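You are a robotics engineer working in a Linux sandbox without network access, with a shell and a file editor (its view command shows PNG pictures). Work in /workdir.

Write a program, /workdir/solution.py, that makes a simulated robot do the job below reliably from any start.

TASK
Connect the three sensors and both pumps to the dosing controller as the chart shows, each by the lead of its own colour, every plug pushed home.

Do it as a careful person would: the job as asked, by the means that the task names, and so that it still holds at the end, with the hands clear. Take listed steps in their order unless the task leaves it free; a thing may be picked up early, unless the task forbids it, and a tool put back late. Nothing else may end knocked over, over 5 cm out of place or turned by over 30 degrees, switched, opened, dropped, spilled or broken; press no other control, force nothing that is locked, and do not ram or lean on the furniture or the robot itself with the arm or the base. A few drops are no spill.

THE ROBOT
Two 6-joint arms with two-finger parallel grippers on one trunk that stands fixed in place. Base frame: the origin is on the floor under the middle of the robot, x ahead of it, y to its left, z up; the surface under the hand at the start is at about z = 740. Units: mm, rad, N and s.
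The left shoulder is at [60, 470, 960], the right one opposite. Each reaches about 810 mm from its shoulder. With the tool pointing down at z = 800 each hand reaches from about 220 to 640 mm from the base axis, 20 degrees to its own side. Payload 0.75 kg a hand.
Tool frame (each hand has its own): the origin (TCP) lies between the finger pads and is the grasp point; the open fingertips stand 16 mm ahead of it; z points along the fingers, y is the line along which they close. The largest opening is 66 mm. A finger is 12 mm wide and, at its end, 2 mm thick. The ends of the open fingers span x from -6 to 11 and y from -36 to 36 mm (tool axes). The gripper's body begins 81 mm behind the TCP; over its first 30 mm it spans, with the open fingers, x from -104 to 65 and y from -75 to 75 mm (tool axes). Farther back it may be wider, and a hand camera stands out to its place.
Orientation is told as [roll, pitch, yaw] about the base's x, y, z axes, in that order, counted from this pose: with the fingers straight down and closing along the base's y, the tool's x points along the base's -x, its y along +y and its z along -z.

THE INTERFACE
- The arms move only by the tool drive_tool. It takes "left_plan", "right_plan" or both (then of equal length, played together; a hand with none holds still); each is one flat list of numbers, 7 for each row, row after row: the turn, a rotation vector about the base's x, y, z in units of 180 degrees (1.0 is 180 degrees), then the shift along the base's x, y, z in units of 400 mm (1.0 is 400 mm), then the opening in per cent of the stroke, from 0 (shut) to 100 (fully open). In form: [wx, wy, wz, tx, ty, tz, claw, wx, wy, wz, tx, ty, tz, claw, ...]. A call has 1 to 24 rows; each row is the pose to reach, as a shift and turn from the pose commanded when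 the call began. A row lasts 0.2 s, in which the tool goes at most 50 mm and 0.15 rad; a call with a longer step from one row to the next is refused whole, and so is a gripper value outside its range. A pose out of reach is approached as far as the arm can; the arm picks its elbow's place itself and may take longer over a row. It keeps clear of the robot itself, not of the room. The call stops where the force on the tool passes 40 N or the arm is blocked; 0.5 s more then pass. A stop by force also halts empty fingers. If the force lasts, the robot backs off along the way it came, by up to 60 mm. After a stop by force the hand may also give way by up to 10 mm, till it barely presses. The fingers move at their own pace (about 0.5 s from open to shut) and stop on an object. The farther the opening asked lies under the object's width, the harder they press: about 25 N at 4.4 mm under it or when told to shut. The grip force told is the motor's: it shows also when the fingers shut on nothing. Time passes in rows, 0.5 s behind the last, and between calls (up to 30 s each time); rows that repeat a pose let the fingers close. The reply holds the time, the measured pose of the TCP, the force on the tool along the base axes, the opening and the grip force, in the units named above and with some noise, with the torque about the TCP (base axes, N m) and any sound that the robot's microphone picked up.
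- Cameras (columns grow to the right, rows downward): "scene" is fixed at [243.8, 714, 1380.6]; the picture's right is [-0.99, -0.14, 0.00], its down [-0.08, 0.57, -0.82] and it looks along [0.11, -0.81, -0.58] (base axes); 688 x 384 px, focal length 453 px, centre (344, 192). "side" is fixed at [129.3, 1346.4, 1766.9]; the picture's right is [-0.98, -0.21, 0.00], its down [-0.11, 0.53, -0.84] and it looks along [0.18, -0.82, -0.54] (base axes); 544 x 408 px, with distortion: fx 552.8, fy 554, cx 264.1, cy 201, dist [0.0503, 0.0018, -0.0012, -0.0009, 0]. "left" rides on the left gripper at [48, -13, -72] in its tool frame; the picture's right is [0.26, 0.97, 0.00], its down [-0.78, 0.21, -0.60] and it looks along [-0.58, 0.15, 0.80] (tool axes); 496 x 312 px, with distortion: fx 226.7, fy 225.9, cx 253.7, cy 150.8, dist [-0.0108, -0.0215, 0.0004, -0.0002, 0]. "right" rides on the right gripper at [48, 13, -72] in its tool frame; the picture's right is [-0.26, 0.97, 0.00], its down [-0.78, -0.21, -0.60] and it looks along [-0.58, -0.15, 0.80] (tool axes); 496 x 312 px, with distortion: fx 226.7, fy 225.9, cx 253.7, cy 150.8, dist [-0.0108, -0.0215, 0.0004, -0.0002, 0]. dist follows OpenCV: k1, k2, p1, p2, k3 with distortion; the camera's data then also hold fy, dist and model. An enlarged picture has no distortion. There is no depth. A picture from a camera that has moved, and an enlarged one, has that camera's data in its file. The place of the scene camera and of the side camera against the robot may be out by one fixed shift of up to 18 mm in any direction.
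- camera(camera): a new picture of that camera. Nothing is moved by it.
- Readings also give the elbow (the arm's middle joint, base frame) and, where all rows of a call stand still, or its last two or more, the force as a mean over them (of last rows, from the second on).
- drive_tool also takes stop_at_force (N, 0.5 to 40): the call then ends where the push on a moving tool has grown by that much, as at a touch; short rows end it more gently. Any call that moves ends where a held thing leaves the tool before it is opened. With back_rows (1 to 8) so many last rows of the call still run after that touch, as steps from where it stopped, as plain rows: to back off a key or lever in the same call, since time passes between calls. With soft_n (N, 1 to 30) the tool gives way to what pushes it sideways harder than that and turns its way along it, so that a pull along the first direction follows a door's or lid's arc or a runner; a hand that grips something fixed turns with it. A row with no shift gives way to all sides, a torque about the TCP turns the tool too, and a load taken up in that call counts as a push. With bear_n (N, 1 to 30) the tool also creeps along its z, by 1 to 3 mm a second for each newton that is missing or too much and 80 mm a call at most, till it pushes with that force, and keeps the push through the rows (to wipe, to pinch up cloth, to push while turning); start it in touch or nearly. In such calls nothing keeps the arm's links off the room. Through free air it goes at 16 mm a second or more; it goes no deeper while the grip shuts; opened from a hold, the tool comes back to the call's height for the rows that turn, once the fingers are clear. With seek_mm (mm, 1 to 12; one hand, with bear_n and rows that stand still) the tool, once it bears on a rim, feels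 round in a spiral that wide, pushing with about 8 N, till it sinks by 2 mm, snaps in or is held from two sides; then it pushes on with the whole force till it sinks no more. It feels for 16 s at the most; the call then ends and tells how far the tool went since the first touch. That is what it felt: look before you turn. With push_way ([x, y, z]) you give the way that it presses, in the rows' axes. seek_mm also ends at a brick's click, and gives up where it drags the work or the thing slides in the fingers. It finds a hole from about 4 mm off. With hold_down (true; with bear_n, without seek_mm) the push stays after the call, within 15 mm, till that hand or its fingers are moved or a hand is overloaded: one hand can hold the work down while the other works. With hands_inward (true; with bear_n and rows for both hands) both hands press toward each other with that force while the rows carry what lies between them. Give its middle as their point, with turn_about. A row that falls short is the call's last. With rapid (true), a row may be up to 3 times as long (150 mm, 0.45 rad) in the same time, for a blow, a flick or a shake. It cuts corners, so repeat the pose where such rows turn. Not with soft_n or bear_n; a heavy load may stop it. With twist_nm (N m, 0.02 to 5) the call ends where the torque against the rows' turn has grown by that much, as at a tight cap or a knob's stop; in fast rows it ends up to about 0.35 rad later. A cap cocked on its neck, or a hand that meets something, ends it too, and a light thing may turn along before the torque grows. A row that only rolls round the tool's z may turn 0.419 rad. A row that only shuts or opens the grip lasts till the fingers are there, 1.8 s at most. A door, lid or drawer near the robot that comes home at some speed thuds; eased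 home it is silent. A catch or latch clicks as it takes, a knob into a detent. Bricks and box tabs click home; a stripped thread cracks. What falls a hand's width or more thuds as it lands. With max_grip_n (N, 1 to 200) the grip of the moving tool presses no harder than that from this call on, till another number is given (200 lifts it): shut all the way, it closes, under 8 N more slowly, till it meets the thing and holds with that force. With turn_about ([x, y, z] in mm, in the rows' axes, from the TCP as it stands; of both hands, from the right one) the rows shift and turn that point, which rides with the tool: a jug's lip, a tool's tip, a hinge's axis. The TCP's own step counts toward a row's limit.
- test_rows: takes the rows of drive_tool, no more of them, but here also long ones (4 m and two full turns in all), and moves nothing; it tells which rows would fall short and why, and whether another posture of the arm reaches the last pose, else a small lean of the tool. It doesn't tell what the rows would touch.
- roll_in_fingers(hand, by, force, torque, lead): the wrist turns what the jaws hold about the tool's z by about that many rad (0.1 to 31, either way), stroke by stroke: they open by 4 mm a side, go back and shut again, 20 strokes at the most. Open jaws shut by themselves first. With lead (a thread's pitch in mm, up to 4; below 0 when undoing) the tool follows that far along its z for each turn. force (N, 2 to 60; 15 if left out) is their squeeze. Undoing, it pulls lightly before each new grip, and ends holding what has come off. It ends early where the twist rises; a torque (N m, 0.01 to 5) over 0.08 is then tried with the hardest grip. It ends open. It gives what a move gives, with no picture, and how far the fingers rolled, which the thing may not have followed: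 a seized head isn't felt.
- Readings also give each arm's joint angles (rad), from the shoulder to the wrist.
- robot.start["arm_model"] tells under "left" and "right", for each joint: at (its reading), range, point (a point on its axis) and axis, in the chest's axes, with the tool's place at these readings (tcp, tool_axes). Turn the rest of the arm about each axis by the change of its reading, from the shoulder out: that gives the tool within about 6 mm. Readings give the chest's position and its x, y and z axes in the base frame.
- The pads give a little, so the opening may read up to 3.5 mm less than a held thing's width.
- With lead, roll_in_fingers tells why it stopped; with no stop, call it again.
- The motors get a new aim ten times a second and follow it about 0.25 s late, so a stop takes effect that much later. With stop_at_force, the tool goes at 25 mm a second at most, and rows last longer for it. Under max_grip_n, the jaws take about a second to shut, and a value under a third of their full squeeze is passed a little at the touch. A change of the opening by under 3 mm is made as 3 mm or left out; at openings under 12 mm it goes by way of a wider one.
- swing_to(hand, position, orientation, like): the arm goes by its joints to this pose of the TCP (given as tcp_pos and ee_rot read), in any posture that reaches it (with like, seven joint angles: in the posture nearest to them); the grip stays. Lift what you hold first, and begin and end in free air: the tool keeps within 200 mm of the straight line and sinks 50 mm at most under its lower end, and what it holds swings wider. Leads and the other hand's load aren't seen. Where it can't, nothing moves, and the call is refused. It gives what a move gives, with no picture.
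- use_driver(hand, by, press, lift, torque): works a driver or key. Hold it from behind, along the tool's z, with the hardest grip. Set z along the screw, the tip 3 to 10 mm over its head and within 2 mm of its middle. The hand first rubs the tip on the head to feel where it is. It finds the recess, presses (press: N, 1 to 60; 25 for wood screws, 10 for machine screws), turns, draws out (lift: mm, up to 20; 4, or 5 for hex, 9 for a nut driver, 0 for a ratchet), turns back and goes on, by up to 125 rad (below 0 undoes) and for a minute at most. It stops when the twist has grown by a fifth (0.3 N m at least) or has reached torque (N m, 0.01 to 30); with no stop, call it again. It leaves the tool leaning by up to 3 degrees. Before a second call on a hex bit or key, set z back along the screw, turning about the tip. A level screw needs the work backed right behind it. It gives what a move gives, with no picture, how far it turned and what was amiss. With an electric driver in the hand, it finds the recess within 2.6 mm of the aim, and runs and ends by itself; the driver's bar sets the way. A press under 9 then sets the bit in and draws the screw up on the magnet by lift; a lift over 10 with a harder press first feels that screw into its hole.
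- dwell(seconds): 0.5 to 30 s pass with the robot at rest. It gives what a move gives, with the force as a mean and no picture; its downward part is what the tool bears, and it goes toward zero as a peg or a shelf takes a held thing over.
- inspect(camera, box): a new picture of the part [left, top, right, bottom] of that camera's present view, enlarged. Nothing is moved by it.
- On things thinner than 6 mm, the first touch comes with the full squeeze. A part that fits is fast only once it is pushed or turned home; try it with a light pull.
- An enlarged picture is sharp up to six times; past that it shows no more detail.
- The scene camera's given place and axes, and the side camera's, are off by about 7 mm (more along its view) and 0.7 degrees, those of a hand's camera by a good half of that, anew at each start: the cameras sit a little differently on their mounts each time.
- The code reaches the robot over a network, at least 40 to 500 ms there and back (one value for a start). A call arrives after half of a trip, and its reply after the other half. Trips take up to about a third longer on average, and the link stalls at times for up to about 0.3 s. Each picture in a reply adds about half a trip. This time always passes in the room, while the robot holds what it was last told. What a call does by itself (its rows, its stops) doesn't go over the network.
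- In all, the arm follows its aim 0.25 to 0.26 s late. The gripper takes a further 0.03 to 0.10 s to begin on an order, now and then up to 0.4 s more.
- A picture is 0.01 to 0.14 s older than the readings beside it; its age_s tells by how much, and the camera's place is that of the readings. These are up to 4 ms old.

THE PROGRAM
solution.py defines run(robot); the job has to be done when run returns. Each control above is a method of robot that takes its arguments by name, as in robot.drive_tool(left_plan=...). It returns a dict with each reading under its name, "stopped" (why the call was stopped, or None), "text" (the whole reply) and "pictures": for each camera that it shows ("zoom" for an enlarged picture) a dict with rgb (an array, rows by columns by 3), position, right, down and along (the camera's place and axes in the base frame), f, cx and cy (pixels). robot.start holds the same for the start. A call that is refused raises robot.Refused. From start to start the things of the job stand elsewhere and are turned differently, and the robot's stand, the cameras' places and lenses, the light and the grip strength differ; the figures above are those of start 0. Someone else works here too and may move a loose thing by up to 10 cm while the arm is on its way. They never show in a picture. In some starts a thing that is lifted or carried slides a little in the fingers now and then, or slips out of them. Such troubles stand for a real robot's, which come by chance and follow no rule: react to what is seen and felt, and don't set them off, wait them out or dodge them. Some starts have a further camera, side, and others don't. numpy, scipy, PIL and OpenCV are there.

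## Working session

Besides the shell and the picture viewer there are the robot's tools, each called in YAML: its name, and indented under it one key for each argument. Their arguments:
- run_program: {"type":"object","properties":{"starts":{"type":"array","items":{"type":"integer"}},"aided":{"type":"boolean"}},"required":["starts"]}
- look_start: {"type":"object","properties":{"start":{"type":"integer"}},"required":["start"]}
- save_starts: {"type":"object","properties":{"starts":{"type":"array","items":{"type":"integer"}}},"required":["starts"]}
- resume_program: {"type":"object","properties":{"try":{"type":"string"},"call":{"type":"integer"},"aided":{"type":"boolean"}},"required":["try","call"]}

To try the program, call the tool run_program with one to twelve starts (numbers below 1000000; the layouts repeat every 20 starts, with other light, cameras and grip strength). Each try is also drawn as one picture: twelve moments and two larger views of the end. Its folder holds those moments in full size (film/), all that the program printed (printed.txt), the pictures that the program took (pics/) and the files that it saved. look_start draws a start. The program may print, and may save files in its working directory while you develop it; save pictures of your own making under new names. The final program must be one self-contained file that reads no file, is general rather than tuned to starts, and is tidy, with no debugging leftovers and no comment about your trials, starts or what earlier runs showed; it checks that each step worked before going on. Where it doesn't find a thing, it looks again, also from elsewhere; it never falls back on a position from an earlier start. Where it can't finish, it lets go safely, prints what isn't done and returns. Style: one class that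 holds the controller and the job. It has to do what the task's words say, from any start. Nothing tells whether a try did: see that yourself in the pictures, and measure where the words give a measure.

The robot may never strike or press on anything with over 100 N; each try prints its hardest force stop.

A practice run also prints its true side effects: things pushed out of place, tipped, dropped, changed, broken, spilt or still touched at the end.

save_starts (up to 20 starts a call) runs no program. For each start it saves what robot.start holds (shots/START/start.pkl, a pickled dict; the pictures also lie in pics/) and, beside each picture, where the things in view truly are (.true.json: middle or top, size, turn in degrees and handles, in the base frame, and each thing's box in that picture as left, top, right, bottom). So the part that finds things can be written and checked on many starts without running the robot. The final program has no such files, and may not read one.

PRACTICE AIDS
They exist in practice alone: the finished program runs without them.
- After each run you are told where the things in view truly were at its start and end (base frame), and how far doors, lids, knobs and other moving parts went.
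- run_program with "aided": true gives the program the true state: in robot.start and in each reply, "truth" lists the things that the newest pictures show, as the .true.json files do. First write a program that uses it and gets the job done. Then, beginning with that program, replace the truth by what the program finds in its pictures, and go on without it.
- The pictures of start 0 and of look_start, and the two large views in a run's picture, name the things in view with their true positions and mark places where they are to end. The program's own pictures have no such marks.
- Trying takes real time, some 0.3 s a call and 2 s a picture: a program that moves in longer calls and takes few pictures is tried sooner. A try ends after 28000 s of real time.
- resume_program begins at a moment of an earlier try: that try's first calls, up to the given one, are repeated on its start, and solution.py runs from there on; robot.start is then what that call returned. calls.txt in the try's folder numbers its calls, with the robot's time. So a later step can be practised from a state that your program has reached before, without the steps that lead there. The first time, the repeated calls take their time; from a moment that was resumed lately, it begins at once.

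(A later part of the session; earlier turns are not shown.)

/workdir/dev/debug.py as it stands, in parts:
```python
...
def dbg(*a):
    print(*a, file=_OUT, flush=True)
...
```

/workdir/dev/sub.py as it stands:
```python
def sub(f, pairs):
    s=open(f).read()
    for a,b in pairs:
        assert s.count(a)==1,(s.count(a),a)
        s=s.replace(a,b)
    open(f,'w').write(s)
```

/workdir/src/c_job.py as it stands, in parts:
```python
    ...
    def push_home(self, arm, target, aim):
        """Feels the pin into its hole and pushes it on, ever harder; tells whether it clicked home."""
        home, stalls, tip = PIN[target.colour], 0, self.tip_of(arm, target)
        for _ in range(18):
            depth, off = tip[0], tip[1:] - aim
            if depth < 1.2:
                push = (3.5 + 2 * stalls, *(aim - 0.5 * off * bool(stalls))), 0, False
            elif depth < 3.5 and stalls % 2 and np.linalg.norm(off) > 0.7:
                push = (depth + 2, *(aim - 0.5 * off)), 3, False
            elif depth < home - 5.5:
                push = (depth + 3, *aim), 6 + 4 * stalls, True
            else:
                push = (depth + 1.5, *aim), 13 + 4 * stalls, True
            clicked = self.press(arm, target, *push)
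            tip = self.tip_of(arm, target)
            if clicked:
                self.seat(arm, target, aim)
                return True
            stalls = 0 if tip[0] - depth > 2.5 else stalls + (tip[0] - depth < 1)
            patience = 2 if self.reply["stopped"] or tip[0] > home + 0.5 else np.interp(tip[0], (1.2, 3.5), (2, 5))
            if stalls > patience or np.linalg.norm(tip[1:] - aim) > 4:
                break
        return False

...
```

```bash
cd /workdir && cat dev/debug.py dev/faults.py dev/s.sh dev/sub.py dev/lib.py dev/show.py
```

```text
# ================================================================ development hooks
import pickle, time, copy, traceback, os
np.set_printoptions(suppress=True, precision=1, linewidth=200)
LOG = []; DRIVES = []; STATES = {}; _T0 = time.time(); _OUT = open("dbg.txt", "w")
def dbg(*a):
    print(*a, file=_OUT, flush=True)
def _wrap(name, after=None, before=None):
    if not hasattr(Wiring, name): return
    old = getattr(Wiring, name)
    def new(self, *a, **k):
        if before: before(self, *a, **k)
        try: r = old(self, *a, **k)
        except RuntimeError as e:
            if not hasattr(e, "told"): e.told = 1; dbg(f"XX c{self.robot._n} t{self.reply['t']} {name}: {e}")
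            raise
        if after: after(self, r, *a, **k)
        return r
    new.__name__ = name; setattr(Wiring, name, new)
def _look(self, view, arm, box=None):
    view.n = len(LOG); view.t = self.reply.get("t"); view.call = self.robot._n; view.truth = self.reply.get("truth")
    view.unknowns = self.unknowns.copy(); view.held = arm.held; view.kind = traceback.extract_stack()[-3].name
    if view.kind == "look_at": view.kind = traceback.extract_stack()[-4].name
    LOG.append(view)
_wrap("look", _look)
def _key(k): return k[0][:2] + k[1][0]
def _rings(self, seen, view, **k):
    d = change_between(self.true_tool(view.arm, view.joints), view.tool); view.seen = seen; view.unknowns = self.unknowns.copy()
    dbg(f"  rings v{view.n}", {_key(k): v for k, v in seen.items()}, "local", d[:3], d[3:] / DEG, "row", self.unknowns[36:39], round(self.unknowns[39] / DEG, 2))
_wrap("sight_rings", _rings)
def _move(self, r, arm, tool, *a, **k):
    d = change_between(tool, self.true_tool(arm))
    dbg(f"    move {arm.name} c{self.robot._n} t{self.reply['t']} to", tool[:3, 3], "err", d[:3], d[3:] / DEG, "F", self.reply[arm.name + "_ft_force"], "via" * bool(k.get("via") or len(a) > 1 and a[1]))
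_wrap("move", _move)
def _drive(self, r, arm, path, k={}):
    DRIVES.append(dict(call=self.robot._n, arm=arm.name, joints=arm.joints.copy(), command=arm.command.copy(), lag=arm.lag.copy(), options=k, reply={a: b for a, b in self.reply.items() if a != 'pictures'}))
    extra = [l for l in self.reply["text"].split("\n") if not l.startswith(("t:", "left", "right", "chest", "stops so far", "hardest"))]
    if extra: dbg(f"  !! c{self.robot._n} t{self.reply['t']}", extra)
_wrap("drive", _drive)
def _plug(p): return f"{p.colour[:2]}({p.pose[0,3]:.0f},{p.pose[1,3]:.0f},{p.pose[2,3]:.0f} h{heading(p.pose)/DEG:.0f} q{p.quality:.2f} c{p.crowding:.1f}{'C' * bool(getattr(p, 'covered', 0))}{'*' * p.fresh})"
_wrap("note_plugs", lambda s, r, v: dbg(f"  table v{v.n}", *map(_plug, s.loose)))
_wrap("calibrate_mount", lambda s, r, arm, v: dbg("mount", arm.name, r, s.unknowns[arm.slots][12:15]))
_wrap("calibrate", lambda s, r, arm: dbg("calibrated", arm.name, s.unknowns[arm.slots][:12] / DEG, s.unknowns[arm.slots][12:15]))
_wrap("choose", lambda s, p: dbg(f"PLAN c{s.robot._n} t{s.reply['t']}", _key(p.key), p.arm and p.arm.name, _plug(p.plug), p.arm and f"lean {p.lean} tilt {p.tilt} cost {p.cost:.1f}"), lambda s: snap(s))
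_wrap("close_look", lambda s, r, p: (setattr(LOG[-1], "plug", p.plug.pose), dbg(f"  close v{LOG[-1].n}", _plug(p.plug), p.plug.shift, p.plug.opening)))
_wrap("set_opening", lambda s, w, arm, o: dbg(f"  jaws {o} -> {w}", s.reply[arm.name + "_grasp_force"]))
_caught = other_lead_caught
def other_lead_caught(view, *a):
    r = _caught(view, *a)
    if r: dbg(f" CAUGHT v{view.n}")
    return r
_FIT = []; _fit_plug = fit_plug
def fit_plug(*a, **k):
    r = _fit_plug(*a, **k); _FIT.append(r); return r
def _held(s, r, arm, colour, v):
    d = inverse(v.held) @ arm.held; v.plug = v.tool @ arm.held; v.colour = colour
    dbg(f"  held v{v.n} q{max(f[1] for f in _FIT):.2f} n{len(_FIT)} change", d[:3, 3], rotation_vector(d[:3, :3]) / DEG)
_wrap("measure_held", _held, lambda *a: _FIT.clear())
_wrap("push_home", lambda s, r, *a: dbg("  PUSH", r), lambda s, arm, target, aim: dbg("  push from", s.tip_of(arm, target), "aim", aim))
_wrap("press", lambda s, r, arm, target, tip, force, guided: dbg(f"   press c{s.robot._n} f{force:.0f}{'g' * guided} want", np.array(tip), "tip", s.tip_of(arm, target), "F", s.reply[arm.name + "_ft_force"]))
_wrap("insert", None, lambda s, arm, key, roll: (snap(s), dbg(f" INSERT c{s.robot._n}", _key(key), "roll", roll)))
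def _home(s, r, arm, key):
    v = LOG[-1]; p, q = max(_FIT, key=lambda f: f[1]); v.plug = p; d = inverse(s.seated(s.socket(key), key[0], s.plugged[key], PIN[key[0]])) @ p
    dbg(f" HOME v{v.n}", _key(key), r if r is None else round(r, 1), f"q{q:.2f} ring {getattr(v, 'seen', {}).get(key)}", d[:3, 3], rotation_vector(d[:3, :3]) / DEG)
_wrap("gap_seen", _home, lambda *a: _FIT.clear())
for _n in ("pick", "connect", "go_round", "let_go", "prepare", "check", "next_plug", "release", "put_back"): _wrap(_n)
_wrap("shed_cord", None, lambda s, *a: dbg(f" SHED c{s.robot._n}"))
_wrap("lay_down", None, lambda s, arm, key: dbg(f" LAY c{s.robot._n}", _key(key)))
_wrap("put_right", None, lambda s, key, gap, anew: dbg(f" AGAIN c{s.robot._n}", _key(key), round(gap, 1), "ANEW" * anew))
_wrap("tug", None, lambda s, p: dbg(f" TUG c{s.robot._n}", _plug(p)))
_wrap("tug_goal", lambda s, g, arm, p, tool, length: dbg("  tug", arm.name, tool[:3, 3], "to", g[:3, 3], "length", length))
_wrap("check_all", None, lambda s: (snap(s), dbg(f"CHECK c{s.robot._n} t{s.reply['t']}")))
def snap(j):
    d = {k: v for k, v in vars(j).items() if k not in ("robot", "prepare")}
    d["reply"] = {k: v for k, v in j.reply.items() if k != "pictures"}
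    d["table_views"] = [Record(**{**vars(v), "image": np.zeros(v.image.shape[:2] + (0,)), "cords": v.cords.astype(np.uint8)}) for v in j.table_views]
    import zlib; STATES[j.robot._n] = zlib.compress(pickle.dumps(d))
def restore(robot, run, call):
    import glob, zlib
    states, start = pickle.load(open(glob.glob(f"/workdir/runs/{run}*/states.pkl")[0], "rb"))
    class Proxy:
        def __getattr__(self, k): return getattr(robot, k)
    p = Proxy(); p.start = start
    j = Wiring(p); vars(j).update(pickle.loads(zlib.decompress(states[call])))
    assert abs(j.reply["t"] - robot.start["t"]) < 0.7, (j.reply["t"], robot.start["t"], "resume from the snapshot's number less one")
    if not isinstance(j.failed_grips, list): j.failed_grips = []
    for q in j.loose:
        if not hasattr(q, "covered"): q.covered = False; q.fresh = False
    for v in j.table_views: v.cords = v.cords.astype(np.float32)
    return j
def save(job):
    out = []
    for v in LOG:
        d = dict(vars(v)); d["rgb"] = np.clip(v.image * v.arm.white + 0.5, 0, 255).astype(np.uint8); d["white"] = v.arm.white; d["arm"] = v.arm.name; del d["image"]; d.pop("cords", 0); out.append(d)
    pickle.dump(dict(views=out, start={k: v for k, v in job.robot.start.items()}, unknowns=job.unknowns, drives=DRIVES), open("log.pkl", "wb"))
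    pickle.dump((STATES, job.robot.start), open("states.pkl", "wb"))
    dbg("END plugged", len(job.plugged), "setbacks", dict(+job.setbacks), "calls", job.robot._n, "t", job.reply["t"], "wall", round(time.time() - _T0), "cpu", round(time.process_time()))
RESUME = None
def run(robot):
    resumed = RESUME and robot.start["t"] > 1
    job = restore(robot, *RESUME) if resumed else Wiring(robot)
    if resumed: job.prepare = lambda *a: None
    try: job.run()
    except Exception: dbg(traceback.format_exc()); raise
    finally: vars(job).pop("prepare", 0); save(job)

# ---- development only: lets go of the held plug at chosen moments, to exercise the recovery
FAULTS = {1: "lift", 3: "front", 6: "push", 9: "slide", 11: "carry"}
_F = Record(n=0, kind=None)
def _drop(s, arm, why):
    dbg(f" [FAULT {why} c{s.robot._n}]"); _F.kind = None
    rows = lambda o: [0, 0, 0, 0, 0, 0, o] * 4
    s.robot.drive_tool(**{arm.name + "_plan": rows(45)})
    if why == "push":
        path = s.path_between(arm, arm.command, s.joints_for(arm, s.true_tool(arm) @ pose(-Z * 14)), 8); arm.opening = 30; s.drive(arm, path + path[-1:]); arm.opening = 0
    s.reply = s.robot.drive_tool(**{arm.name + "_plan": rows(0)})
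def _start(s, plan, picky): _F.n += 1; _F.kind = FAULTS.get(_F.n)
_wrap("pick", None, _start)
def _ins(s, arm, key, roll):
    if _F.kind == "lift": _drop(s, arm, "lift")
    if _F.kind == "slide":
        dbg(f" [FAULT slide c{s.robot._n}]"); s.robot.drive_tool(**{arm.name + "_plan": [0.0] * 21}, max_grip_n=1)
_wrap("insert", None, _ins)
def _trav(s, r, arm, *a):
    if _F.kind == "carry" and arm.held is not None: _drop(s, arm, "carry")
    if _F.kind == "slide" and arm.held is not None: _F.kind = None; s.reply = s.robot.drive_tool(**{arm.name + "_plan": [0.0] * 21}, max_grip_n=200)
_wrap("travel", _trav)
_wrap("line_up", lambda s, r, arm, *a: _F.kind == "front" and _drop(s, arm, "front"))
_wrap("press", None, lambda s, arm, target, *a: _F.kind == "push" and s.tip_of(arm, target)[0] > 4.5 and _drop(s, arm, "push"))
#!/bin/bash
python3 /workdir/dev/sum.py $1 | sed 's/the force on the tool passed its limi[^]]*//g' | cut -c1-330 | grep -vE '^c[0-9]+ \w+ \w \([^)]*\) l\S+ t\S+ \$\S+( w1[0-9.]+)? P[0-9]+\+ (gap|...)=-?0\.[0-9]$' | grep -v '^$' | grep -vE '^CHECK c[0-9]+ t\S+( ...=-?0\.[0-9]){10}$'
def sub(f, pairs):
    s=open(f).read()
    for a,b in pairs:
        assert s.count(a)==1,(s.count(a),a)
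        s=s.replace(a,b)
    open(f,'w').write(s)
import pickle, sys, glob, numpy as np, cv2
sys.path.insert(0,'/workdir/dev')
from montage import mont
exec(open('/workdir/src/a_head.py').read()+open('/workdir/src/b_core.py').read()+open('/workdir/src/c_job.py').read())
np.set_printoptions(suppress=True, precision=2, linewidth=200)
def load(run):
    d=pickle.load(open(sorted(glob.glob(f'/workdir/runs/{run}*/log.pkl'),key=len)[0],'rb'))
    class R: start=d['start']
    j=Wiring(R); j.unknowns=d['unknowns']; vs=[]
    for v in d['views']:
        v=Record(**v); v.image=(v.rgb/v.white).astype(np.float32); v.arm=j.arms[v.arm]; vs.append(v)
    return j,vs
def canvas(v,k=2,gain=1.0):
    im=np.clip(v.image*200*gain,0,255).astype(np.uint8)[...,::-1]
    return cv2.resize(im,None,fx=k,fy=k,interpolation=cv2.INTER_CUBIC)
def dots(im,v,pts,col=(0,0,255),k=2,r=1):
    for p in np.atleast_2d(project(v,pts)):
        cv2.circle(im,(int(round((p[0]+.5)*k-.5)),int(round((p[1]+.5)*k-.5))),r,col,-1)
exec(open('/workdir/dev/lib.py').read())
ims=[]
for a in sys.argv[1:]:
    if 'start' in a: run=a; j,vs=load(run+'/' if 0 else run); continue
    if a[0]=='c':
        lo,_,hi=a[1:].partition('-'); sel=[v for v in vs if int(lo)<=v.call<=int(hi or lo)]
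    else: sel=[vs[int(a)]]
    for v in sel:
        im=canvas(v,1,1.15)
        if hasattr(v,'plug'): dots(im,v,plug_outline(v,v.plug,40)[0],(0,255,255),1,1)
        cv2.putText(im,f'{run[4:]} v{v.n} c{v.call} {v.kind}',(5,15),0,0.5,(0,0,255)); ims.append(im)
out=mont(ims,3 if len(ims)<10 else 4)
if out.shape[1]>1600: out=cv2.resize(out,None,fx=.8,fy=.8,interpolation=cv2.INTER_AREA)
cv2.imwrite('/workdir/dev/m.png',out)
```

```bash
cd /workdir && dev/s.sh 028 | head -150 | cut -c1-260
```

```text
===== 028_start40
c33 red r (472,-158 h80 c0.0) l-16 t17 $3.2 [[FAULT lift c44]] [XX c52 t78.8 measure_held: the plug has slipped out]
c89 grc l (433,49 h-71 c0.0) l0 t27 $2.1 [[FAULT front c107]] [XX c110 t169.8 press: the plug has slipped out]
c182 pud r (349,-96 h107 c0.0) l0 t22 $0.8 [[FAULT push c202]] P6+ gap=0.4
c279 blc l (262,9 h-122 c0.0) l0 t22 $0.9 [[FAULT slide c289]] P8+ gap=-0.7
c346 red r (459,-153 h87 c0.0) l-8 t27 $2.1 [[FAULT carry c357]] [XX c364 t568.1 measure_held: the plug has slipped out]
CHECK c397 t617.2 red=-0.4 pud=-0.1 rec=-0.6 puc=-0.7 grc=inf yec=-0.6 blc=-0.8 grd=-0.2 yed=-0.1 bld=0.0
c420 grc l (467,59 h-60 c1.1) l0 t27 $6.2 [XX c431 t667.5 measure_held: the plug can't be made out between the fingers] [LAY c432 grc] [! c437 t680.5 ['heard: pop']]
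c440 grc l (435,19 h-69 c0.0) l0 t17 $4.6 [!40N] P10+ grc=-0.3
CHECK c472 t741.7 bld=0.1 yed=-0.2 grd=-0.2 blc=-0.3 yec=inf grc=-0.6 puc=-0.7 rec=-0.6 pud=-0.1 red=-0.4
END plugged 10 setbacks {'red': 2, 'green': 2} calls 552 t 861.1 wall 1314 cpu 46
===== 028_start41
c31 grd l (529,143 h-123 c0.0) l32 t17 $9.6 [[FAULT lift c44]] [XX c52 t71.9 measure_held: the plug has slipped out]
c89 yec l (394,241 h-102 c0.0) l0 t22 $0.9 [[FAULT front c106]] [XX c109 t151.6 press: the plug has slipped out]
c113 rec l (420,111 h73 c0.0) l-8 t27 $4.6 [!40N] P7+ gap=-0.0
c144 red r (458,98 h75 c0.0) l-24 t32 $7.1 P8+ gap=-1.1
c179 pud r (413,-3 h96 c0.0) l0 t27 $1.6 [[FAULT push c198]] [XX c202 t283.1 press: the plug has slipped out]
c207 grd l (507,162 h-118 c0.2) l24 t27 $4.9 [XX c214 t306.3 pick: something is in the way of the fingers]
c249 blc l (307,225 h-92 c0.0) l0 t22 $1.0 [[FAULT slide c259]] P8+ gap=-0.7
c313 grc l (471,202 h-141 c0.0) l8 t22 $2.0 [CAUGHT v79] [TUG c323 gr(471,201,746 h-141 q1.00 c0.0)] [tug left [500.9 399.5 755. ] to [500.9 519.5 755. ] length 232]
c346 puc r (548,-62 h42 c0.0) l-32 t27 $19.3 [LAY c358 puc]
c366 puc l (371,4 h77 c0.0) l-24 t22 $9.9 w15.1 [!40N] P7- [!40N] [XX c393 t567.3 move: stopped in row 5 (left hand): ] [LAY c394 puc]
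c434 grc N (560,293 h-82 c0.0) None [TUG c434 gr(560,293,746 h-82 q0.91 c0.0*)] [tug left [493.2 473.9 755. ] to [343.2 473.9 755. ] length 200]
CHECK c483 t700.8 bld=0.9 yed=0.4 grd=0.1 blc=-0.5 yec=inf grc=-0.2 puc=-0.5 rec=1.4 [AGAIN c499 rec 1.4] rec=-0.5 pud=inf red=-0.4
CHECK c592 t853.3 bld=0.8 yed=0.7 grd=0.2 blc=-0.4 yec=0.0 grc=-0.2 puc=0.5 rec=-0.3 pud=-1.0 red=-0.6
END plugged 10 setbacks {'green': 2.5, 'yellow': 1, 'purple': 2} calls 614 t 880.9 wall 1552 cpu 48
===== 028_start42
c39 red r (481,-46 h114 c0.0) l-32 t17 $9.6 w15.3 [[FAULT lift c50]] [XX c58 t86.0 measure_held: the plug has slipped out]
c96 grc l (421,31 h-86 c0.0) l0 t27 $1.9 [[FAULT front c114]] [XX c117 t172.3 press: the plug has slipped out]
c189 pud r (336,-56 h122 c0.0) l0 t22 $0.8 [[FAULT push c209]] P7+ gap=-0.3
c283 blc l (255,57 h-107 c0.0) l0 t22 $0.9 [[FAULT slide c295]] P9+ gap=-0.5
c320 red r (461,-57 h114 c1.7) l-24 t27 $5.5 [XX c327 t490.4 pick: something is in the way of the fingers]
c331 rec r (441,-68 h114 c0.0) l-8 t17 $1.9 [[FAULT carry c344]] [XX c351 t526.2 measure_held: the plug has slipped out]
c355 rec r (472,-51 h83 c0.0) l-16 t32 $6.1 w15.0 P5- [SHED c380] P8- P10- [SHED c421] [XX c429 t645.4 line_up: the plug has turned too far in the fingers] [LAY c430 rec]
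c439 red r (439,-135 h48 c0.0) l0 t17 $3.0 P7+ gap=None
c472 rec r (440,-104 h152 c0.0) l-16 t22 $5.8 [XX c474 t717.9 close_look: the plug is no longer where it was]
c478 rec r (441,-103 h153 c0.0) l-16 t17 $8.1 [XX c480 t727.8 close_look: the plug is no longer where it was]
c486 rec r (440,-104 h152 c0.0) l-16 t22 $9.8 [XX c488 t741.3 close_look: the plug is no longer where it was]
c494 rec r (440,-104 h151 c0.0) l-16 t22 $11.6 [XX c496 t754.5 close_look: the plug is no longer where it was]
c500 rec r (440,-103 h152 c0.0) l0 t-12 $13.0 [XX c502 t764.5 close_look: the plug is no longer where it was]
c508 rec r (440,-104 h152 c0.0) l0 t2 $13.1 [XX c510 t776.9 close_look: the plug is no longer where it was]
c516 rec r (441,-103 h152 c0.0) l-16 t22 $13.9 [XX c518 t789.5 close_look: the plug is no longer where it was]
c524 rec r (440,-104 h152 c0.0) l-8 t12 $15.0 [XX c526 t802.6 close_look: the plug is no longer where it was]
c532 rec r (440,-104 h152 c0.0) l0 t-12 $15.0 [XX c534 t815.4 close_look: the plug is no longer where it was]
c540 rec r (440,-104 h152 c0.0) l0 t2 $15.0 [XX c542 t828.1 close_look: the plug is no longer where it was]
c548 rec r (440,-103 h153 c0.0) l-16 t22 $16.1 [XX c550 t841.2 close_look: the plug is no longer where it was]
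c556 rec r (440,-104 h153 c0.0) l0 t-12 $17.0 [XX c558 t854.4 close_look: the plug is no longer where it was]
c564 rec r (440,-104 h152 c0.0) l-8 t12 $17.0 [XX c566 t866.7 close_look: the plug is no longer where it was]
c572 rec r (440,-104 h153 c0.0) l0 t2 $17.1 [XX c574 t879.8 close_look: the plug is no longer where it was]
c580 rec r (440,-104 h153 c0.0) l-16 t22 $17.9 [XX c582 t892.8 close_look: the plug is no longer where it was]
c588 rec r (441,-104 h152 c0.0) l-8 t12 $19.0 [XX c590 t906.0 close_look: the plug is no longer where it was]
c596 rec r (440,-104 h152 c0.0) l0 t-12 $19.0 [XX c598 t918.8 close_look: the plug is no longer where it was]
c604 rec r (440,-104 h153 c0.0) l0 t2 $19.1 [XX c606 t931.1 close_look: the plug is no longer where it was]
c612 rec r (440,-103 h153 c0.0) l-16 t22 $20.0 [XX c614 t944.0 close_look: the plug is no longer where it was]
c620 rec r (440,-103 h153 c0.0) l0 t-12 $21.0 [XX c622 t957.2 close_look: the plug is no longer where it was]
c628 rec r (441,-104 h152 c0.0) l-8 t12 $21.0 [XX c630 t969.6 close_look: the plug is no longer where it was]
c636 rec r (440,-103 h152 c0.0) l0 t2 $21.1 [XX c638 t982.4 close_look: the plug is no longer where it was]
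c644 rec r (440,-103 h152 c0.0) l-16 t22 $21.9 [XX c646 t995.2 close_look: the plug is no longer where it was]
c652 rec r (441,-103 h153 c0.0) l-8 t12 $23.0 [XX c654 t1008.4 close_look: the plug is no longer where it was]
c660 rec r (440,-104 h152 c0.0) l0 t-12 $23.0 [XX c662 t1021.1 close_look: the plug is no longer where it was]
c666 rec r (440,-104 h152 c0.0) l0 t2 $23.1 [XX c668 t1030.5 close_look: the plug is no longer where it was]
c674 rec r (441,-103 h153 c0.0) l-16 t22 $24.1 [XX c676 t1043.4 close_look: the plug is no longer where it was]
c682 rec r (441,-103 h152 c0.0) l-8 t12 $25.0 [XX c684 t1056.6 close_look: the plug is no longer where it was]
c690 rec r (441,-103 h152 c0.0) l0 t-12 $25.0 [XX c692 t1069.5 close_look: the plug is no longer where it was]
c698 rec r (440,-104 h152 c0.0) l0 t2 $25.1 [XX c700 t1082.8 close_look: the plug is no longer where it was]
c706 rec r (441,-103 h153 c0.0) l-8 t12 $27.0 [XX c708 t1095.3 close_look: the plug is no longer where it was]
c714 rec r (440,-104 h153 c0.0) l-16 t22 $25.9 [XX c716 t1108.4 close_look: the plug is no longer where it was]
CHECK c718 t1112.4 red=None red=-0.0 pud=0.0 puc=0.2 grc=inf yec=-0.4 blc=-0.6 grd=-0.1 yed=-0.3 bld=-0.1
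CHECK c740 t1145.3 bld=-0.1 yed=-0.3 grd=-0.1 blc=-0.4 yec=-0.4 puc=0.2 pud=-0.0 red=None red=-0.1
END plugged 8 setbacks {'red': 36, 'green': 1} calls 760 t 1173.2 wall 1859 cpu 75
===== 028_start43
c33 red r (459,-83 h53 c0.0) l0 t22 $0.8 [[FAULT lift c44]] [XX c52 t81.5 measure_held: the plug has slipped out]
c89 grc l (454,22 h-81 c0.0) l8 t27 $4.0 [[FAULT front c107]] [XX c110 t180.6 press: the plug has slipped out]
c179 blc l (307,16 h-116 c0.0) l0 t22 $1.5 [[FAULT push c199]] [!40N] [XX c203 t335.8 press: the plug has slipped out]
c267 pud r (333,-155 h75 c0.0) l8 t22 $1.2 [[FAULT slide c278]] P7+ gap=-0.5
c331 yec l (337,82 h-64 c0.0) l-8 t22 $3.2 [[FAULT carry c343]] [XX c350 t568.8 measure_held: the plug has slipped out]
c354 yec l (483,6 h-38 c0.6) l0 t32 $1.6 P11+ gap=-0.2 [XX c426 t699.5 choose: no loose plug was seen clearly] [XX c508 t869.9 choose: no loose plug was seen clearly]
c522 blc l (508,43 h-5 c0.3) l-8 t32 $2.7 [XX c525 t911.7 close_look: the plug is no longer where it was]
c542 blc l (507,44 h-6 c0.1) l-8 t32 $4.4 [XX c545 t953.5 close_look: the plug is no longer where it was] [XX c593 t1067.4 choose: no loose plug was seen clearly]
CHECK c593 t1067.4 red=-0.5 pud=-0.3 rec=-0.5 puc=-0.5 grc=inf yec=-0.3 grd=0.2 yed=0.6 bld=0.1
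CHECK c612 t1095.0 bld=0.1 yed=0.5 grd=0.0 yec=-0.2 puc=-0.7 rec=-0.5 pud=-0.3 red=-0.5
END plugged 8 setbacks {'red': 1, 'green': 1, 'blue': 3, 'yellow': 1} calls 630 t 1122.9 wall 1377 cpu 55
===== 028_start44
c33 red r (397,-76 h91 c0.0) l0 t22 $0.8 [[FAULT lift c43]] [XX c51 t69.7 measure_held: the plug has slipped out]
c89 grd l (416,-3 h-127 c0.0) l24 t17 $4.8 w15.5 [[FAULT front c108]] [XX c111 t153.4 press: the plug has slipped out]
c179 grc l (388,37 h-102 c0.0) l8 t27 $2.2 [[FAULT push c200]] P3- [SHED c206] [XX c214 t294.4 line_up: the plug has turned too far in the fingers] [LAY c215 grc]
c223 puc r (385,-144 h86 c0.0) l0 t22 $1.4 w14.4 P5- [SHED c248] P8+ gap=-0.4
c309 bld l (237,-36 h-109 c0.0) l-8 t22 $1.5 [[FAULT slide c319]] P8+ gap=-0.3
c378 grc r (345,84 h83 c0.0) l0 t27 $1.9 [[FAULT carry c389]] [XX c396 t566.4 measure_held: the plug has slipped out]
c400 rec l (435,-80 h-176 c0.1) l32 t-12 $22.6 [TUG c404 re(435,-79,746 h-175 q0.93 c0.1C*)] [XX c408 t593.2 tug: the cord can't be gripped]
c410 rec r (434,-79 h-175 c0.0) l16 t-12 $17.4 [! c415 t603.9 ['heard: pop']] [LAY c423 rec]
c433 rec r (386,-99 h178 c0.2) l-8 t17 $3.8 [XX c445 t649.5 measure_held: the plug can't be made out between the fingers] [LAY c446 rec]
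CHECK c519 t748.8 red=-0.3 pud=-0.1 rec=-0.8 puc=inf grc=-0.4 yec=0.1 blc=-0.5 grd=inf yed=-0.1 bld=-0.2
c575 grd N (466,170 h69 c0.0) None [TUG c575 gr(466,170,747 h69 q0.99 c0.0*)] [tug left [378.8  94.4 756.4] to [258.8  64.4 756.4] length 152] [! c588 t850.0 ['stopped in row 13 (left hand): the held thing left the tool; the commanded pose is now the ] [XX c58
c593 grd l (412,123 h73 c0.0) l-16 t27 $3.5 [TUG c595 gr(412,123,747 h73 q0.65 c0.8C*)] [tug left [387.3  39.1 755. ] to [327.3 -20.9 755. ] length 88]
END plugged 10 setbacks {'red': 3, 'green': 4.5} calls 663 t 962.7 wall 1823 cpu 58
===== 028_start45
c35 red r (410,-18 h71 c0.0) l0 t22 $0.8 [[FAULT lift c45]] [XX c53 t77.0 measure_held: the plug has slipped out]
c93 grc l (426,80 h-102 c0.0) l0 t27 $1.2 [[FAULT front c111]] [XX c114 t171.5 press: the plug has slipped out]
c187 blc l (277,92 h-90 c0.0) l-8 t22 $1.3 [[FAULT push c206]] [XX c210 t318.2 press: the plug has slipped out]
c217 red r (403,-16 h73 c0.0) l8 t32 $2.1 P7+ gap=-1.0
c277 puc r (343,-115 h101 c0.0) l0 t27 $2.7 [[FAULT slide c289]] P8+ gap=-0.6
c348 rec r (373,-10 h79 c0.1) l0 t22 $2.7 [[FAULT carry c359]] [XX c366 t552.8 measure_held: the plug has slipped out]
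CHECK c400 t602.6 red=-0.7 pud=-0.1 rec=-1.1 puc=0.4 grc=inf yec=-0.2 blc=inf grd=-0.0 yed=0.1 bld=0.1
c458 grc l (498,67 h-74 c0.3) l24 t22 $10.5 [CAUGHT v118] [TUG c468 gr(498,70,747 h-74 q0.73 c0.0)] [tug left [433.7 188.  755. ] to [313.7 188.  755. ] length 136] [! c479 t716.3 ['heard: pop']]
CHECK c515 t765.2 bld=0.2 yed=0.2 grd=0.1 blc=inf yec=0.4 grc=-0.4 puc=0.7 rec=-1.1 pud=-0.2 red=-0.7
CHECK c572 t844.1 bld=0.2 yed=0.2 grd=0.1 blc=-0.5 yec=0.6 grc=-0.3 puc=0.6 rec=-1.1 pud=-0.1 red=-0.7
END plugged 10 setbacks {'red': 2, 'green': 1, 'blue': 1} calls 594 t 875.1 wall 1338 cpu 50
===== 028_start48
c33 red r (484,-63 h108 c0.0) l-32 t27 $10.0 w15.5 [[FAULT lift c44]] [XX c52 t93.3 measure_held: the plug has slipped out]
c89 grc l (437,50 h-96 c0.0) l0 t27 $2.1 [[FAULT front c106]] [XX c109 t196.1 press: the plug has slipped out]
c180 bld l (343,0 h-92 c0.0) l0 t22 $0.8 [[FAULT push c200]] [XX c204 t365.8 press: the plug has slipped out]
c272 pud r (360,-99 h64 c0.0) l8 t22 $1.6 [[FAULT slide c283]] P9+ gap=-0.4
c342 blc l (305,14 h-88 c0.0) l0 t22 $0.9 [[FAULT carry c354]] [XX c361 t630.9 measure_held: the plug has slipped out]
CHECK c395 t685.6 bld=inf yed=-0.1 grd=0.0 blc=-0.3 yec=0.3 grc=inf puc=-0.5 rec=-0.4 pud=-0.5 red=0.0
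END plugged 10 setbacks {'red': 1, 'green': 1, 'blue': 2} calls 512 t 884.0 wall 1149 cpu 41
===== 028_start49
c39 red r (483,-146 h63 c0.0) l-16 t17 $3.2 [[FAULT lift c52]] [XX c60 t95.0 measure_held: the plug has slipped out]
c98 grc l (434,12 h-65 c0.0) l0 t27 $2.3 [[FAULT front c116]] [XX c119 t189.9 press: the plug has slipped out]
c123 yed l (385,149 h-70 c0.0) l-8 t22 $1.2 P12- [SHED c154] [!40N] P10- [!40N] P8- [SHED c189] [!40N] P11+ gap=-0.3
c250 red r (471,-134 h68 c0.0) l-8 t27 $2.6 [[FAULT push c272]] [XX c276 t441.8 press: the plug has slipped out]
c346 bld l (278,75 h-109 c0.0) l0 t22 $0.8 [[FAULT slide c356]] P12+ gap=-0.1
c418 blc l (245,93 h-120 c0.0) l0 t22 $0.9 [[FAULT carry c431]] [XX c438 t699.6 measure_held: the plug has slipped out]
CHECK c476 t757.9 bld=0.0 yed=-0.0 grd=-0.0 blc=-0.4 yec=-0.3 grc=inf puc=-0.5 rec=-0.3 pud=-0.4 red=inf
c504 grc l (462,74 h-53 c0.2) l16 t22 $6.1 w14.3 [CAUGHT v118] [TUG c516 gr(463,75,746 h-54 q0.95 c0.4)] [tug left [390.7 170.7 755. ] to [390.7 260.7 755. ] length 120]
c571 red r (498,-316 h-23 c0.0) l0 t27 $3.2 P7+ red=-1.2
CHECK c599 t952.8 red=-1.0 pud=-0.4 rec=-0.4 puc=-0.2 grc=-0.2 yec=0.5 blc=0.0 grd=0.0 yed=-0.0 bld=0.2
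END plugged 10 setbacks {'red': 2, 'green': 1, 'blue': 1} calls 621 t 986.1 wall 1487 cpu 47
```

```bash
cd /workdir && python3 dev/show.py 028_start42 c470-482 && grep -n -A14 "PLAN c472" runs/028_start42/dbg.txt | cut -c1-200
```

```text
527:PLAN c472 t714.4 rec right re(440,-104,746 h152 q0.99 c0.0*) lean -16 tilt 22 cost 5.8
528-    move right c473 t717.9 to [ 435.3 -120.9  806.1] err [-0.1  0.6  1.2] [-1.8  0.3  0.5] F [-7.6, -5.6, 3.5] 
529-XX c474 t717.9 close_look: the plug is no longer where it was
530-    move right c475 t720.8 to [ 438.2 -108.2  882. ] err [-5.2  2.1 -6.1] [0.4 1.5 1.3] F [0.4, -0.7, -6.8] 
531-  table v111
532-    move right c477 t724.3 to [349.6 -98.2 934.7] err [-1.   0.4  2.1] [ 1.9  0.3 -0.3] F [11.4, 13.3, 1.3] 
533-  table v112 re(441,-103,746 h153 q0.97 c0.0*)
534-PLAN c478 t724.3 rec right re(441,-103,746 h153 q0.97 c0.0*) lean -16 tilt 17 cost 8.1
535-    move right c479 t727.8 to [ 435.4 -120.1  805.8] err [-3.3 -2.2 -3.9] [-2.1  0.7  1. ] F [-11.3, -7.6, 3.3] 
536-XX c480 t727.8 close_look: the plug is no longer where it was
537-  jaws 30 -> 29.9 0.1
538-    move right c482 t731.8 to [ 430.4 -131.7  854.9] err [ 2.3  0.4 -1.6] [-0.5  0.  -0.5] F [11.4, 7.8, -5.7] via
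539-    move right c483 t733.9 to [ 438.9 -107.9  881.8] err [-2.9  2.8 -1.7] [0.9 0.1 0.5] F [-11.9, -14.3, -1.9] 
540-  table v114
541-    move right c485 t737.4 to [349.6 -98.2 934.7] err [0.1 2.9 2.3] [ 1.6  0.9 -0.3] F [11.2, 13.2, -0.7] 
```

View /workdir/dev/m.png

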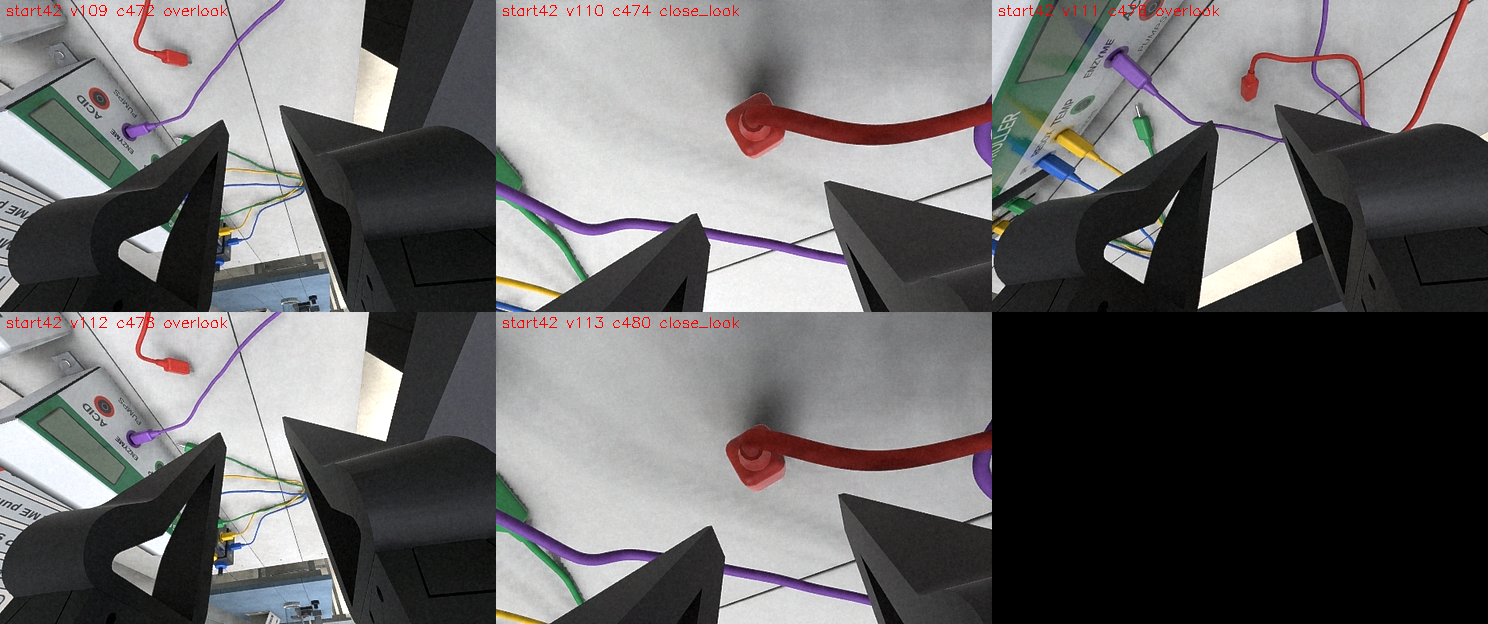

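```bash
cd /workdir && sed -n '/PLAN c123/,/HOME/p' runs/028_start49/dbg.txt | grep -E "press|push|held|PUSH|rings|!!" | cut -c1-170
```

```text
  held v39 q0.86 n1 change [1.  0.2 0.2] [ 0.2  0.5 -0.3]
  rings v40 {} local [0. 0. 0.] [0. 0. 0.] row [533.    3.4   0.2] -0.8
  rings v41 {'yed': 24} local [ 0.3 -0.7 -0.4] [-0.   0.  -0.1] row [533.    3.4   0.2] -0.8
  held v41 q0.76 n8 change [ 1.6  0.6 -1.6] [-0.6 -3.1 -0.2]
  push from [-1.5  0.2  1.1] aim [0.  0.3]
   press c141 f0 want [3.5 0.  0.3] tip [ 2.2  3.3 -0.2] F [-11.9, 5.4, 1.4]
   press c142 f6g want [5.2 0.  0.3] tip [ 4.7 -0.  -1.6] F [-14.8, 4.4, 1.9]
   press c143 f6g want [7.7 0.  0.3] tip [ 6.   0.2 -1.4] F [-17.0, 5.8, 1.2]
   press c144 f6g want [9.  0.  0.3] tip [ 6.6  0.3 -1.4] F [-18.1, 6.4, 1.4]
   press c145 f10g want [9.6 0.  0.3] tip [ 8.7  0.1 -1.8] F [-16.2, 3.5, 2.2]
   press c146 f17g want [10.2  0.   0.3] tip [10.  0. -2.] F [-15.0, 0.7, 3.2]
   press c147 f17g want [11.5  0.   0.3] tip [10.3  0.  -2. ] F [-22.9, 4.6, 2.3]
   press c148 f21g want [11.8  0.   0.3] tip [10.7 -0.3 -2. ] F [-28.2, 6.3, 1.8]
   press c149 f25g want [12.2  0.   0.3] tip [11.  -0.5 -2.1] F [-26.1, 1.9, 2.9]
   press c150 f29g want [12.5  0.   0.3] tip [12.  -0.6 -2.2] F [-28.3, 3.7, 2.9]
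   press c151 f29g want [13.5  0.   0.3] tip [12.3 -0.7 -2.1] F [-30.7, 4.8, 3.5]
   press c152 f33g want [13.8  0.   0.3] tip [12.4 -0.9 -2.3] F [-33.9, 4.1, 2.4]
  PUSH False
  rings v42 {'yed': 24} local [-0.1 -0.2 -0.1] [-0.  0. -0.] row [533.    3.5   0.3] -0.8
  rings v43 {'yed': 24} local [ 0.2 -0.4 -0.3] [-0.   0.  -0.1] row [533.    3.5   0.3] -0.8
  held v43 q0.70 n1 change [ 0.  -0.1  0. ] [-0.5 -0.8  0.8]
  push from [-2.5  0.5 -1.2] aim [0.  0.3]
   press c164 f0 want [3.5 0.  0.3] tip [ 3.1  0.6 -0.3] F [-11.4, 6.2, 2.1]
   press c165 f6g want [6.1 0.  0.3] tip [ 5.2  0.3 -1.4] F [-11.9, 5.2, 1.2]
   press c166 f6g want [8.2 0.  0.3] tip [ 6.5  0.4 -1.8] F [-18.4, 7.4, 1.0]
   press c167 f6g want [9.5 0.  0.3] tip [ 8.2  0.1 -1.4] F [-19.0, 7.4, 1.2]
   press c168 f6g want [11.2  0.   0.3] tip [ 9.3  0.1 -1.8] F [-20.8, 8.2, 1.1]
   press c169 f13g want [10.8  0.   0.3] tip [ 9.5  0.1 -1.9] F [-21.6, 5.4, 4.6]
   press c170 f17g want [11.   0.   0.3] tip [ 9.9  0.2 -1.9] F [-22.1, 5.2, 4.4]
   press c171 f21g want [11.4  0.   0.3] tip [10.6 -0.  -2. ] F [-26.4, 5.3, 3.7]
   press c172 f25g want [12.1  0.   0.3] tip [11.5 -0.2 -2.1] F [-26.6, 4.3, 4.3]
  !! c173 t276.4 ['stopped in row 3 (left hand): the force on the tool passed its limit at 40 N (the readings are from after the stop); the commanded pose is now the meas
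   press c173 f29g want [13.   0.   0.3] tip [12.   0.3 -1.9] F [-0.8, -0.3, 4.4]
  PUSH False
  rings v44 {'yed': 27} local [ 0.4 -0.4 -0.3] [-0.  -0.  -0.1] row [533.    3.5   0.3] -0.8
  held v44 q0.75 n1 change [-0.4  0.   0.5] [ 1.5 -0.2  0.4]
  push from [-2.   0.4  2. ] aim [0.8 1. ]
   press c180 f0 want [3.5 0.8 1. ] tip [ 3.1  0.5 -0.3] F [-11.7, 6.4, 3.1]
   press c181 f6g want [6.1 0.8 1. ] tip [ 6.2  0.3 -1.3] F [-16.8, 7.1, 2.4]
   press c182 f6g want [9.2 0.8 1. ] tip [ 9.5  0.1 -1.4] F [-19.5, 6.6, 3.0]
   press c183 f13g want [11.   0.8  1. ] tip [10.1  0.3 -1.5] F [-13.6, 1.5, 5.0]
   press c184 f17g want [11.6  0.8  1. ] tip [10.6  0.2 -1.7] F [-23.5, 6.0, 5.8]
   press c185 f21g want [12.1  0.8  1. ] tip [11.8 -0.  -1.9] F [-24.9, 5.1, 6.8]
   press c186 f21g want [13.3  0.8  1. ] tip [12.  -0.  -1.9] F [-31.1, 6.1, 7.5]
  !! c187 t296.4 ['stopped in row 3 (left hand): the force on the tool passed its limit at 40 N (the readings are from after the stop); the commanded pose is now the meas
   press c187 f25g want [13.5  0.8  1. ] tip [12.3  0.5 -2. ] F [-1.9, 0.8, 5.2]
  PUSH False
  rings v45 {'yed': 24} local [-0.  -0.3 -0.2] [-0.  0. -0.] row [533.    3.6   0.4] -0.8
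  rings v46 {'yed': 20} local [ 0.6 -0.3 -0.2] [-0. -0. -0.] row [533.    3.6   0.4] -0.8
  held v46 q0.77 n1 change [-0.1 -0.1 -0.1] [ 0.2 -0.3 -0. ]
  push from [-3.1  0.3  0.7] aim [0.  0.3]
   press c199 f0 want [3.5 0.  0.3] tip [ 3.5  1.  -0.7] F [-8.1, 2.0, 2.9]
   press c200 f6g want [6.5 0.  0.3] tip [ 6.1  0.3 -1.3] F [-17.1, 5.4, 1.1]
   press c201 f6g want [9.1 0.  0.3] tip [ 9.   0.6 -1.4] F [-18.9, 6.3, 0.6]
   press c202 f13g want [10.5  0.   0.3] tip [10.5  0.4 -1.8] F [-26.6, 8.7, 2.5]
   press c203 f13g want [12.   0.   0.3] tip [10.7  0.4 -1.8] F [-19.7, 3.8, 3.6]
   press c204 f17g want [12.2  0.   0.3] tip [11.   0.3 -1.9] F [-27.0, 6.6, 4.0]
   press c205 f21g want [12.5  0.   0.3] tip [11.4  0.3 -1.8] F [-29.8, 8.6, 2.3]
   press c206 f25g want [12.9  0.   0.3] tip [12.3  0.1 -2. ] F [-32.7, 6.6, 4.8]
   press c207 f29g want [13.8  0.   0.3] tip [12.8 -0.1 -2. ] F [-38.9, 8.8, 3.5]
  !! c208 t330.1 ['heard: snap', 'stopped in row 3 (left hand): the force on the tool passed its limit at 40 N (the readings are from after the stop); the commanded pose 
   press c208 f33g want [14.3  0.   0.3] tip [16.1  0.5 -1.9] F [4.1, -0.8, 4.6]
   press c209 f12g want [17.1  0.   0.3] tip [16.1  0.2 -2. ] F [-25.8, 9.4, 4.1]
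  PUSH True
  rings v47 {'bld': 48, 'yed': 22, 'grd': 19} local [-0.2 -0.2  0.1] [-0.  -0.1 -0.1] row [533.1   3.4   0.5] -0.84
```

```bash
cd /workdir && cat > dev/pstat.py <<'EOF'
import re,glob,sys,numpy as np
rows=[]
for f in sorted(sum([glob.glob(f'runs/{r}_start*/dbg.txt') for r in sys.argv[1:]],[])):
    cur=None; key=None; snap=False; arm=None; stop=False
    for l in open(f):
        if l.startswith('PLAN'): arm=l.split()[4]
        if l.startswith(' INSERT'): key=l.split()[2]; roll=int(l.split()[-1])
        if l.startswith('  push from'): cur=[]; snap=None; stop=False
        if cur is not None and '!!' in l:
            if 'snap' in l and snap is None: snap=len(cur)
            if '40 N' in l: stop=True
        m=re.match(r'\s+press c\d+ f(\d+)g? want \[(.*?)\] tip \[(.*?)\] F \[(.*?)\]',l)
        if m and cur is not None: cur.append((int(m[1]),np.array(m[3].split(),float),np.array(m[4].split(','),float)))
        if l.startswith('  PUSH') and cur is not None:
            if snap: 
                b=cur[snap-1]; a=cur[snap]
                rows.append((f.split('/')[1],key,arm,a[0],-b[2][0],b[1][0],cur[-1][1][0],b[1][1],b[1][2],b[2][1],b[2][2],stop,snap,roll))
            cur=None
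np.set_printoptions(suppress=True,precision=2,linewidth=200)
for key in ('bld','yed','grd','blc','yec','grc','puc','rec','pud','red'):
    R=np.array([r[3:] for r in rows if r[1]==key],float)
    print(key,len(R),'f',R[:,0].mean().round(1),R[:,0].max(),'F',R[:,1].mean().round(1),R[:,1].max(),'before',R[:,2].mean().round(1),'end',R[:,3].mean().round(1),R[:,3].std().round(1),'y',R[:,4].mean().round(1),R[:,4].std().round(1),'z',R[:,5].mean().round(1),R[:,5].std().round(1),'stops',R[:,8].sum(),'n',R[:,9].mean().round(1))
for kind in (('bl','ye','gr'),('pu','re')):
    R=np.array([r[3:] for r in rows if r[1][:2] in kind],float)
    for nm,c in (('z',R[:,5]),('|y|',abs(R[:,4])),('end',R[:,3]),('Fz',R[:,7]),('|roll|',abs(R[:,10]))):
        print(kind,nm,'corr f',np.corrcoef(c,R[:,0])[0,1].round(2),'corr F',np.corrcoef(c,R[:,1])[0,1].round(2))
import collections
d=collections.defaultdict(list)
for r in rows: d[r[0]].append((r[1],r[3]))
for k,v in d.items(): print(k,' '.join(f'{a}{b}' for a,b in sorted(v)))
EOF
python3 dev/pstat.py 026 027 028
```

```text
bld 20 f 17.0 29.0 F 23.9 34.4 before 11.5 end 14.9 0.7 y 0.0 0.4 z -0.5 0.6 stops 0.0 n 6.0
yed 20 f 19.2 33.0 F 25.2 38.9 before 11.6 end 15.3 0.8 y -0.0 0.3 z -0.8 0.6 stops 1.0 n 6.2
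grd 20 f 19.0 29.0 F 23.5 27.3 before 11.5 end 15.0 0.7 y -0.2 0.3 z -0.7 0.5 stops 0.0 n 6.3
blc 20 f 19.6 29.0 F 21.7 28.2 before 11.7 end 15.2 0.5 y 0.0 0.4 z -0.8 0.4 stops 0.0 n 6.5
yec 21 f 21.2 29.0 F 24.5 31.0 before 11.8 end 15.4 0.5 y -0.0 0.4 z -0.9 0.6 stops 0.0 n 7.1
grc 18 f 19.2 25.0 F 19.7 34.8 before 11.7 end 14.9 0.7 y -0.2 0.5 z -0.7 0.6 stops 1.0 n 7.1
puc 21 f 19.7 25.0 F 23.7 29.3 before 7.4 end 10.9 0.5 y 0.2 0.4 z -0.4 0.4 stops 0.0 n 5.4
rec 19 f 20.8 29.0 F 23.1 32.8 before 7.3 end 11.1 0.5 y 0.2 0.5 z -0.7 0.4 stops 1.0 n 5.4
pud 20 f 18.0 25.0 F 22.2 27.8 before 6.9 end 10.0 2.6 y 0.2 0.3 z -0.6 0.4 stops 0.0 n 4.5
red 20 f 18.2 25.0 F 24.5 31.7 before 7.5 end 11.0 0.7 y 0.2 0.4 z -0.7 0.4 stops 0.0 n 4.9
('bl', 'ye', 'gr') z corr f -0.34 corr F -0.24
('bl', 'ye', 'gr') |y| corr f 0.09 corr F -0.03
('bl', 'ye', 'gr') end corr f 0.17 corr F 0.33
('bl', 'ye', 'gr') Fz corr f 0.1 corr F 0.2
('bl', 'ye', 'gr') |roll| corr f 0.05 corr F -0.21
('pu', 're') z corr f -0.07 corr F -0.17
('pu', 're') |y| corr f 0.33 corr F -0.09
('pu', 're') end corr f 0.3 corr F 0.24
('pu', 're') Fz corr f -0.17 corr F 0.14
('pu', 're') |roll| corr f -0.1 corr F -0.28
027_start20 blc25 bld17 grc21 grd21 puc13 pud17 rec21 red13 yec21 yed17
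027_start207 blc21 bld29 grc21 grd13 puc17 pud17 rec21 red17 yec21 yed17
027_start216 blc21 bld17 grc17 grd17 puc21 pud25 rec21 red21 yec29 yed17
027_start218 blc29 bld13 grc17 grd17 puc21 pud17 rec29 red17 yec21 yed13
027_start234 blc17 bld17 grc21 grd17 puc25 pud17 rec25 red21 yec25 yed21
027_start238 blc21 bld17 grc17 grd17 puc17 pud17 rec21 red13 yec25 yed21
027_start267 blc13 bld17 grc25 grd17 puc17 pud17 rec17 red17 yec17 yed21
027_start276 blc13 bld21 grc13 grd25 puc21 pud21 rec21 red21 yec25 yed21
027_start46 blc13 bld17 grc21 grd29 puc17 pud21 rec21 red25 yec21 yed17
027_start51 blc25 bld25 grc25 grd21 puc25 pud17 rec21 red21 yec21 yed17
027_start75 blc21 bld17 grc13 grd17 puc21 pud21 rec21 red17 yec17 yed21
027_start94 blc17 bld13 grc21 grd25 puc21 pud13 rec21 red17 yec21 yed21
028_start40 blc17 bld13 grc17 grd21 puc21 pud13 rec13 red21 yec13 yec17 yed13
028_start41 blc13 bld13 grc21 grd13 puc17 pud21 rec21 red21 yec21 yed17
028_start42 blc21 bld17 grd13 puc21 pud13 red17 yec17 yed17
028_start43 bld13 grd25 puc17 pud17 rec21 red17 yec21 yed21
028_start44 blc21 bld17 grc21 grd17 puc21 puc21 pud17 rec21 red17 yec25 yed21
028_start45 blc17 blc25 bld17 grc21 grd13 puc17 pud17 rec21 red13 yec25 yed25
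028_start48 blc21 bld17 grc21 grd17 puc17 pud21 rec21 red21 yec21 yed13
028_start49 blc21 bld13 grc13 grd25 puc25 pud21 rec17 red17 yec21 yed33
```

```bash
cd /workdir && cp -r src src_v5 && grep -n "INSERT" runs/028_start49/dbg.txt | head -4; sed -n 128,137p runs/028_start49/calls.txt | cut -c1-100; ls runs/ | tail -9
python3 - <<'EOF'
exec(open('dev/sub.py').read())
sub('src/c_job.py',[("""                push = (depth + 3, *aim), 6 + 4 * stalls, True
            else:
                push = (depth + 1.5, *aim), 13 + 4 * stalls, True
""","""                push = (depth + 3, *(aim + 0.4 * off)), 6 + 4 * stalls, True
            else:
                push = (depth + 1.5, *(aim + 0.8 * off)), 13 + 4 * stalls, True
""")])
EOF
```

```text
53: INSERT c54 red roll 0
77: INSERT c76 grd roll 0
115: INSERT c109 grc roll -20
141: INSERT c133 yed roll 0
128 209.3 s drive_tool
129 210.9 s drive_tool
130 211.3 s inspect
131 214.2 s drive_tool
132 214.6 s inspect
133 218.3 s drive_tool
134 218.6 s inspect
135 220.7 s drive_tool
136 222.0 s drive_tool
137 223.3 s drive_tool
027_start94
028_start40
028_start41
028_start42
028_start43
028_start44
028_start45
028_start48
028_start49
```

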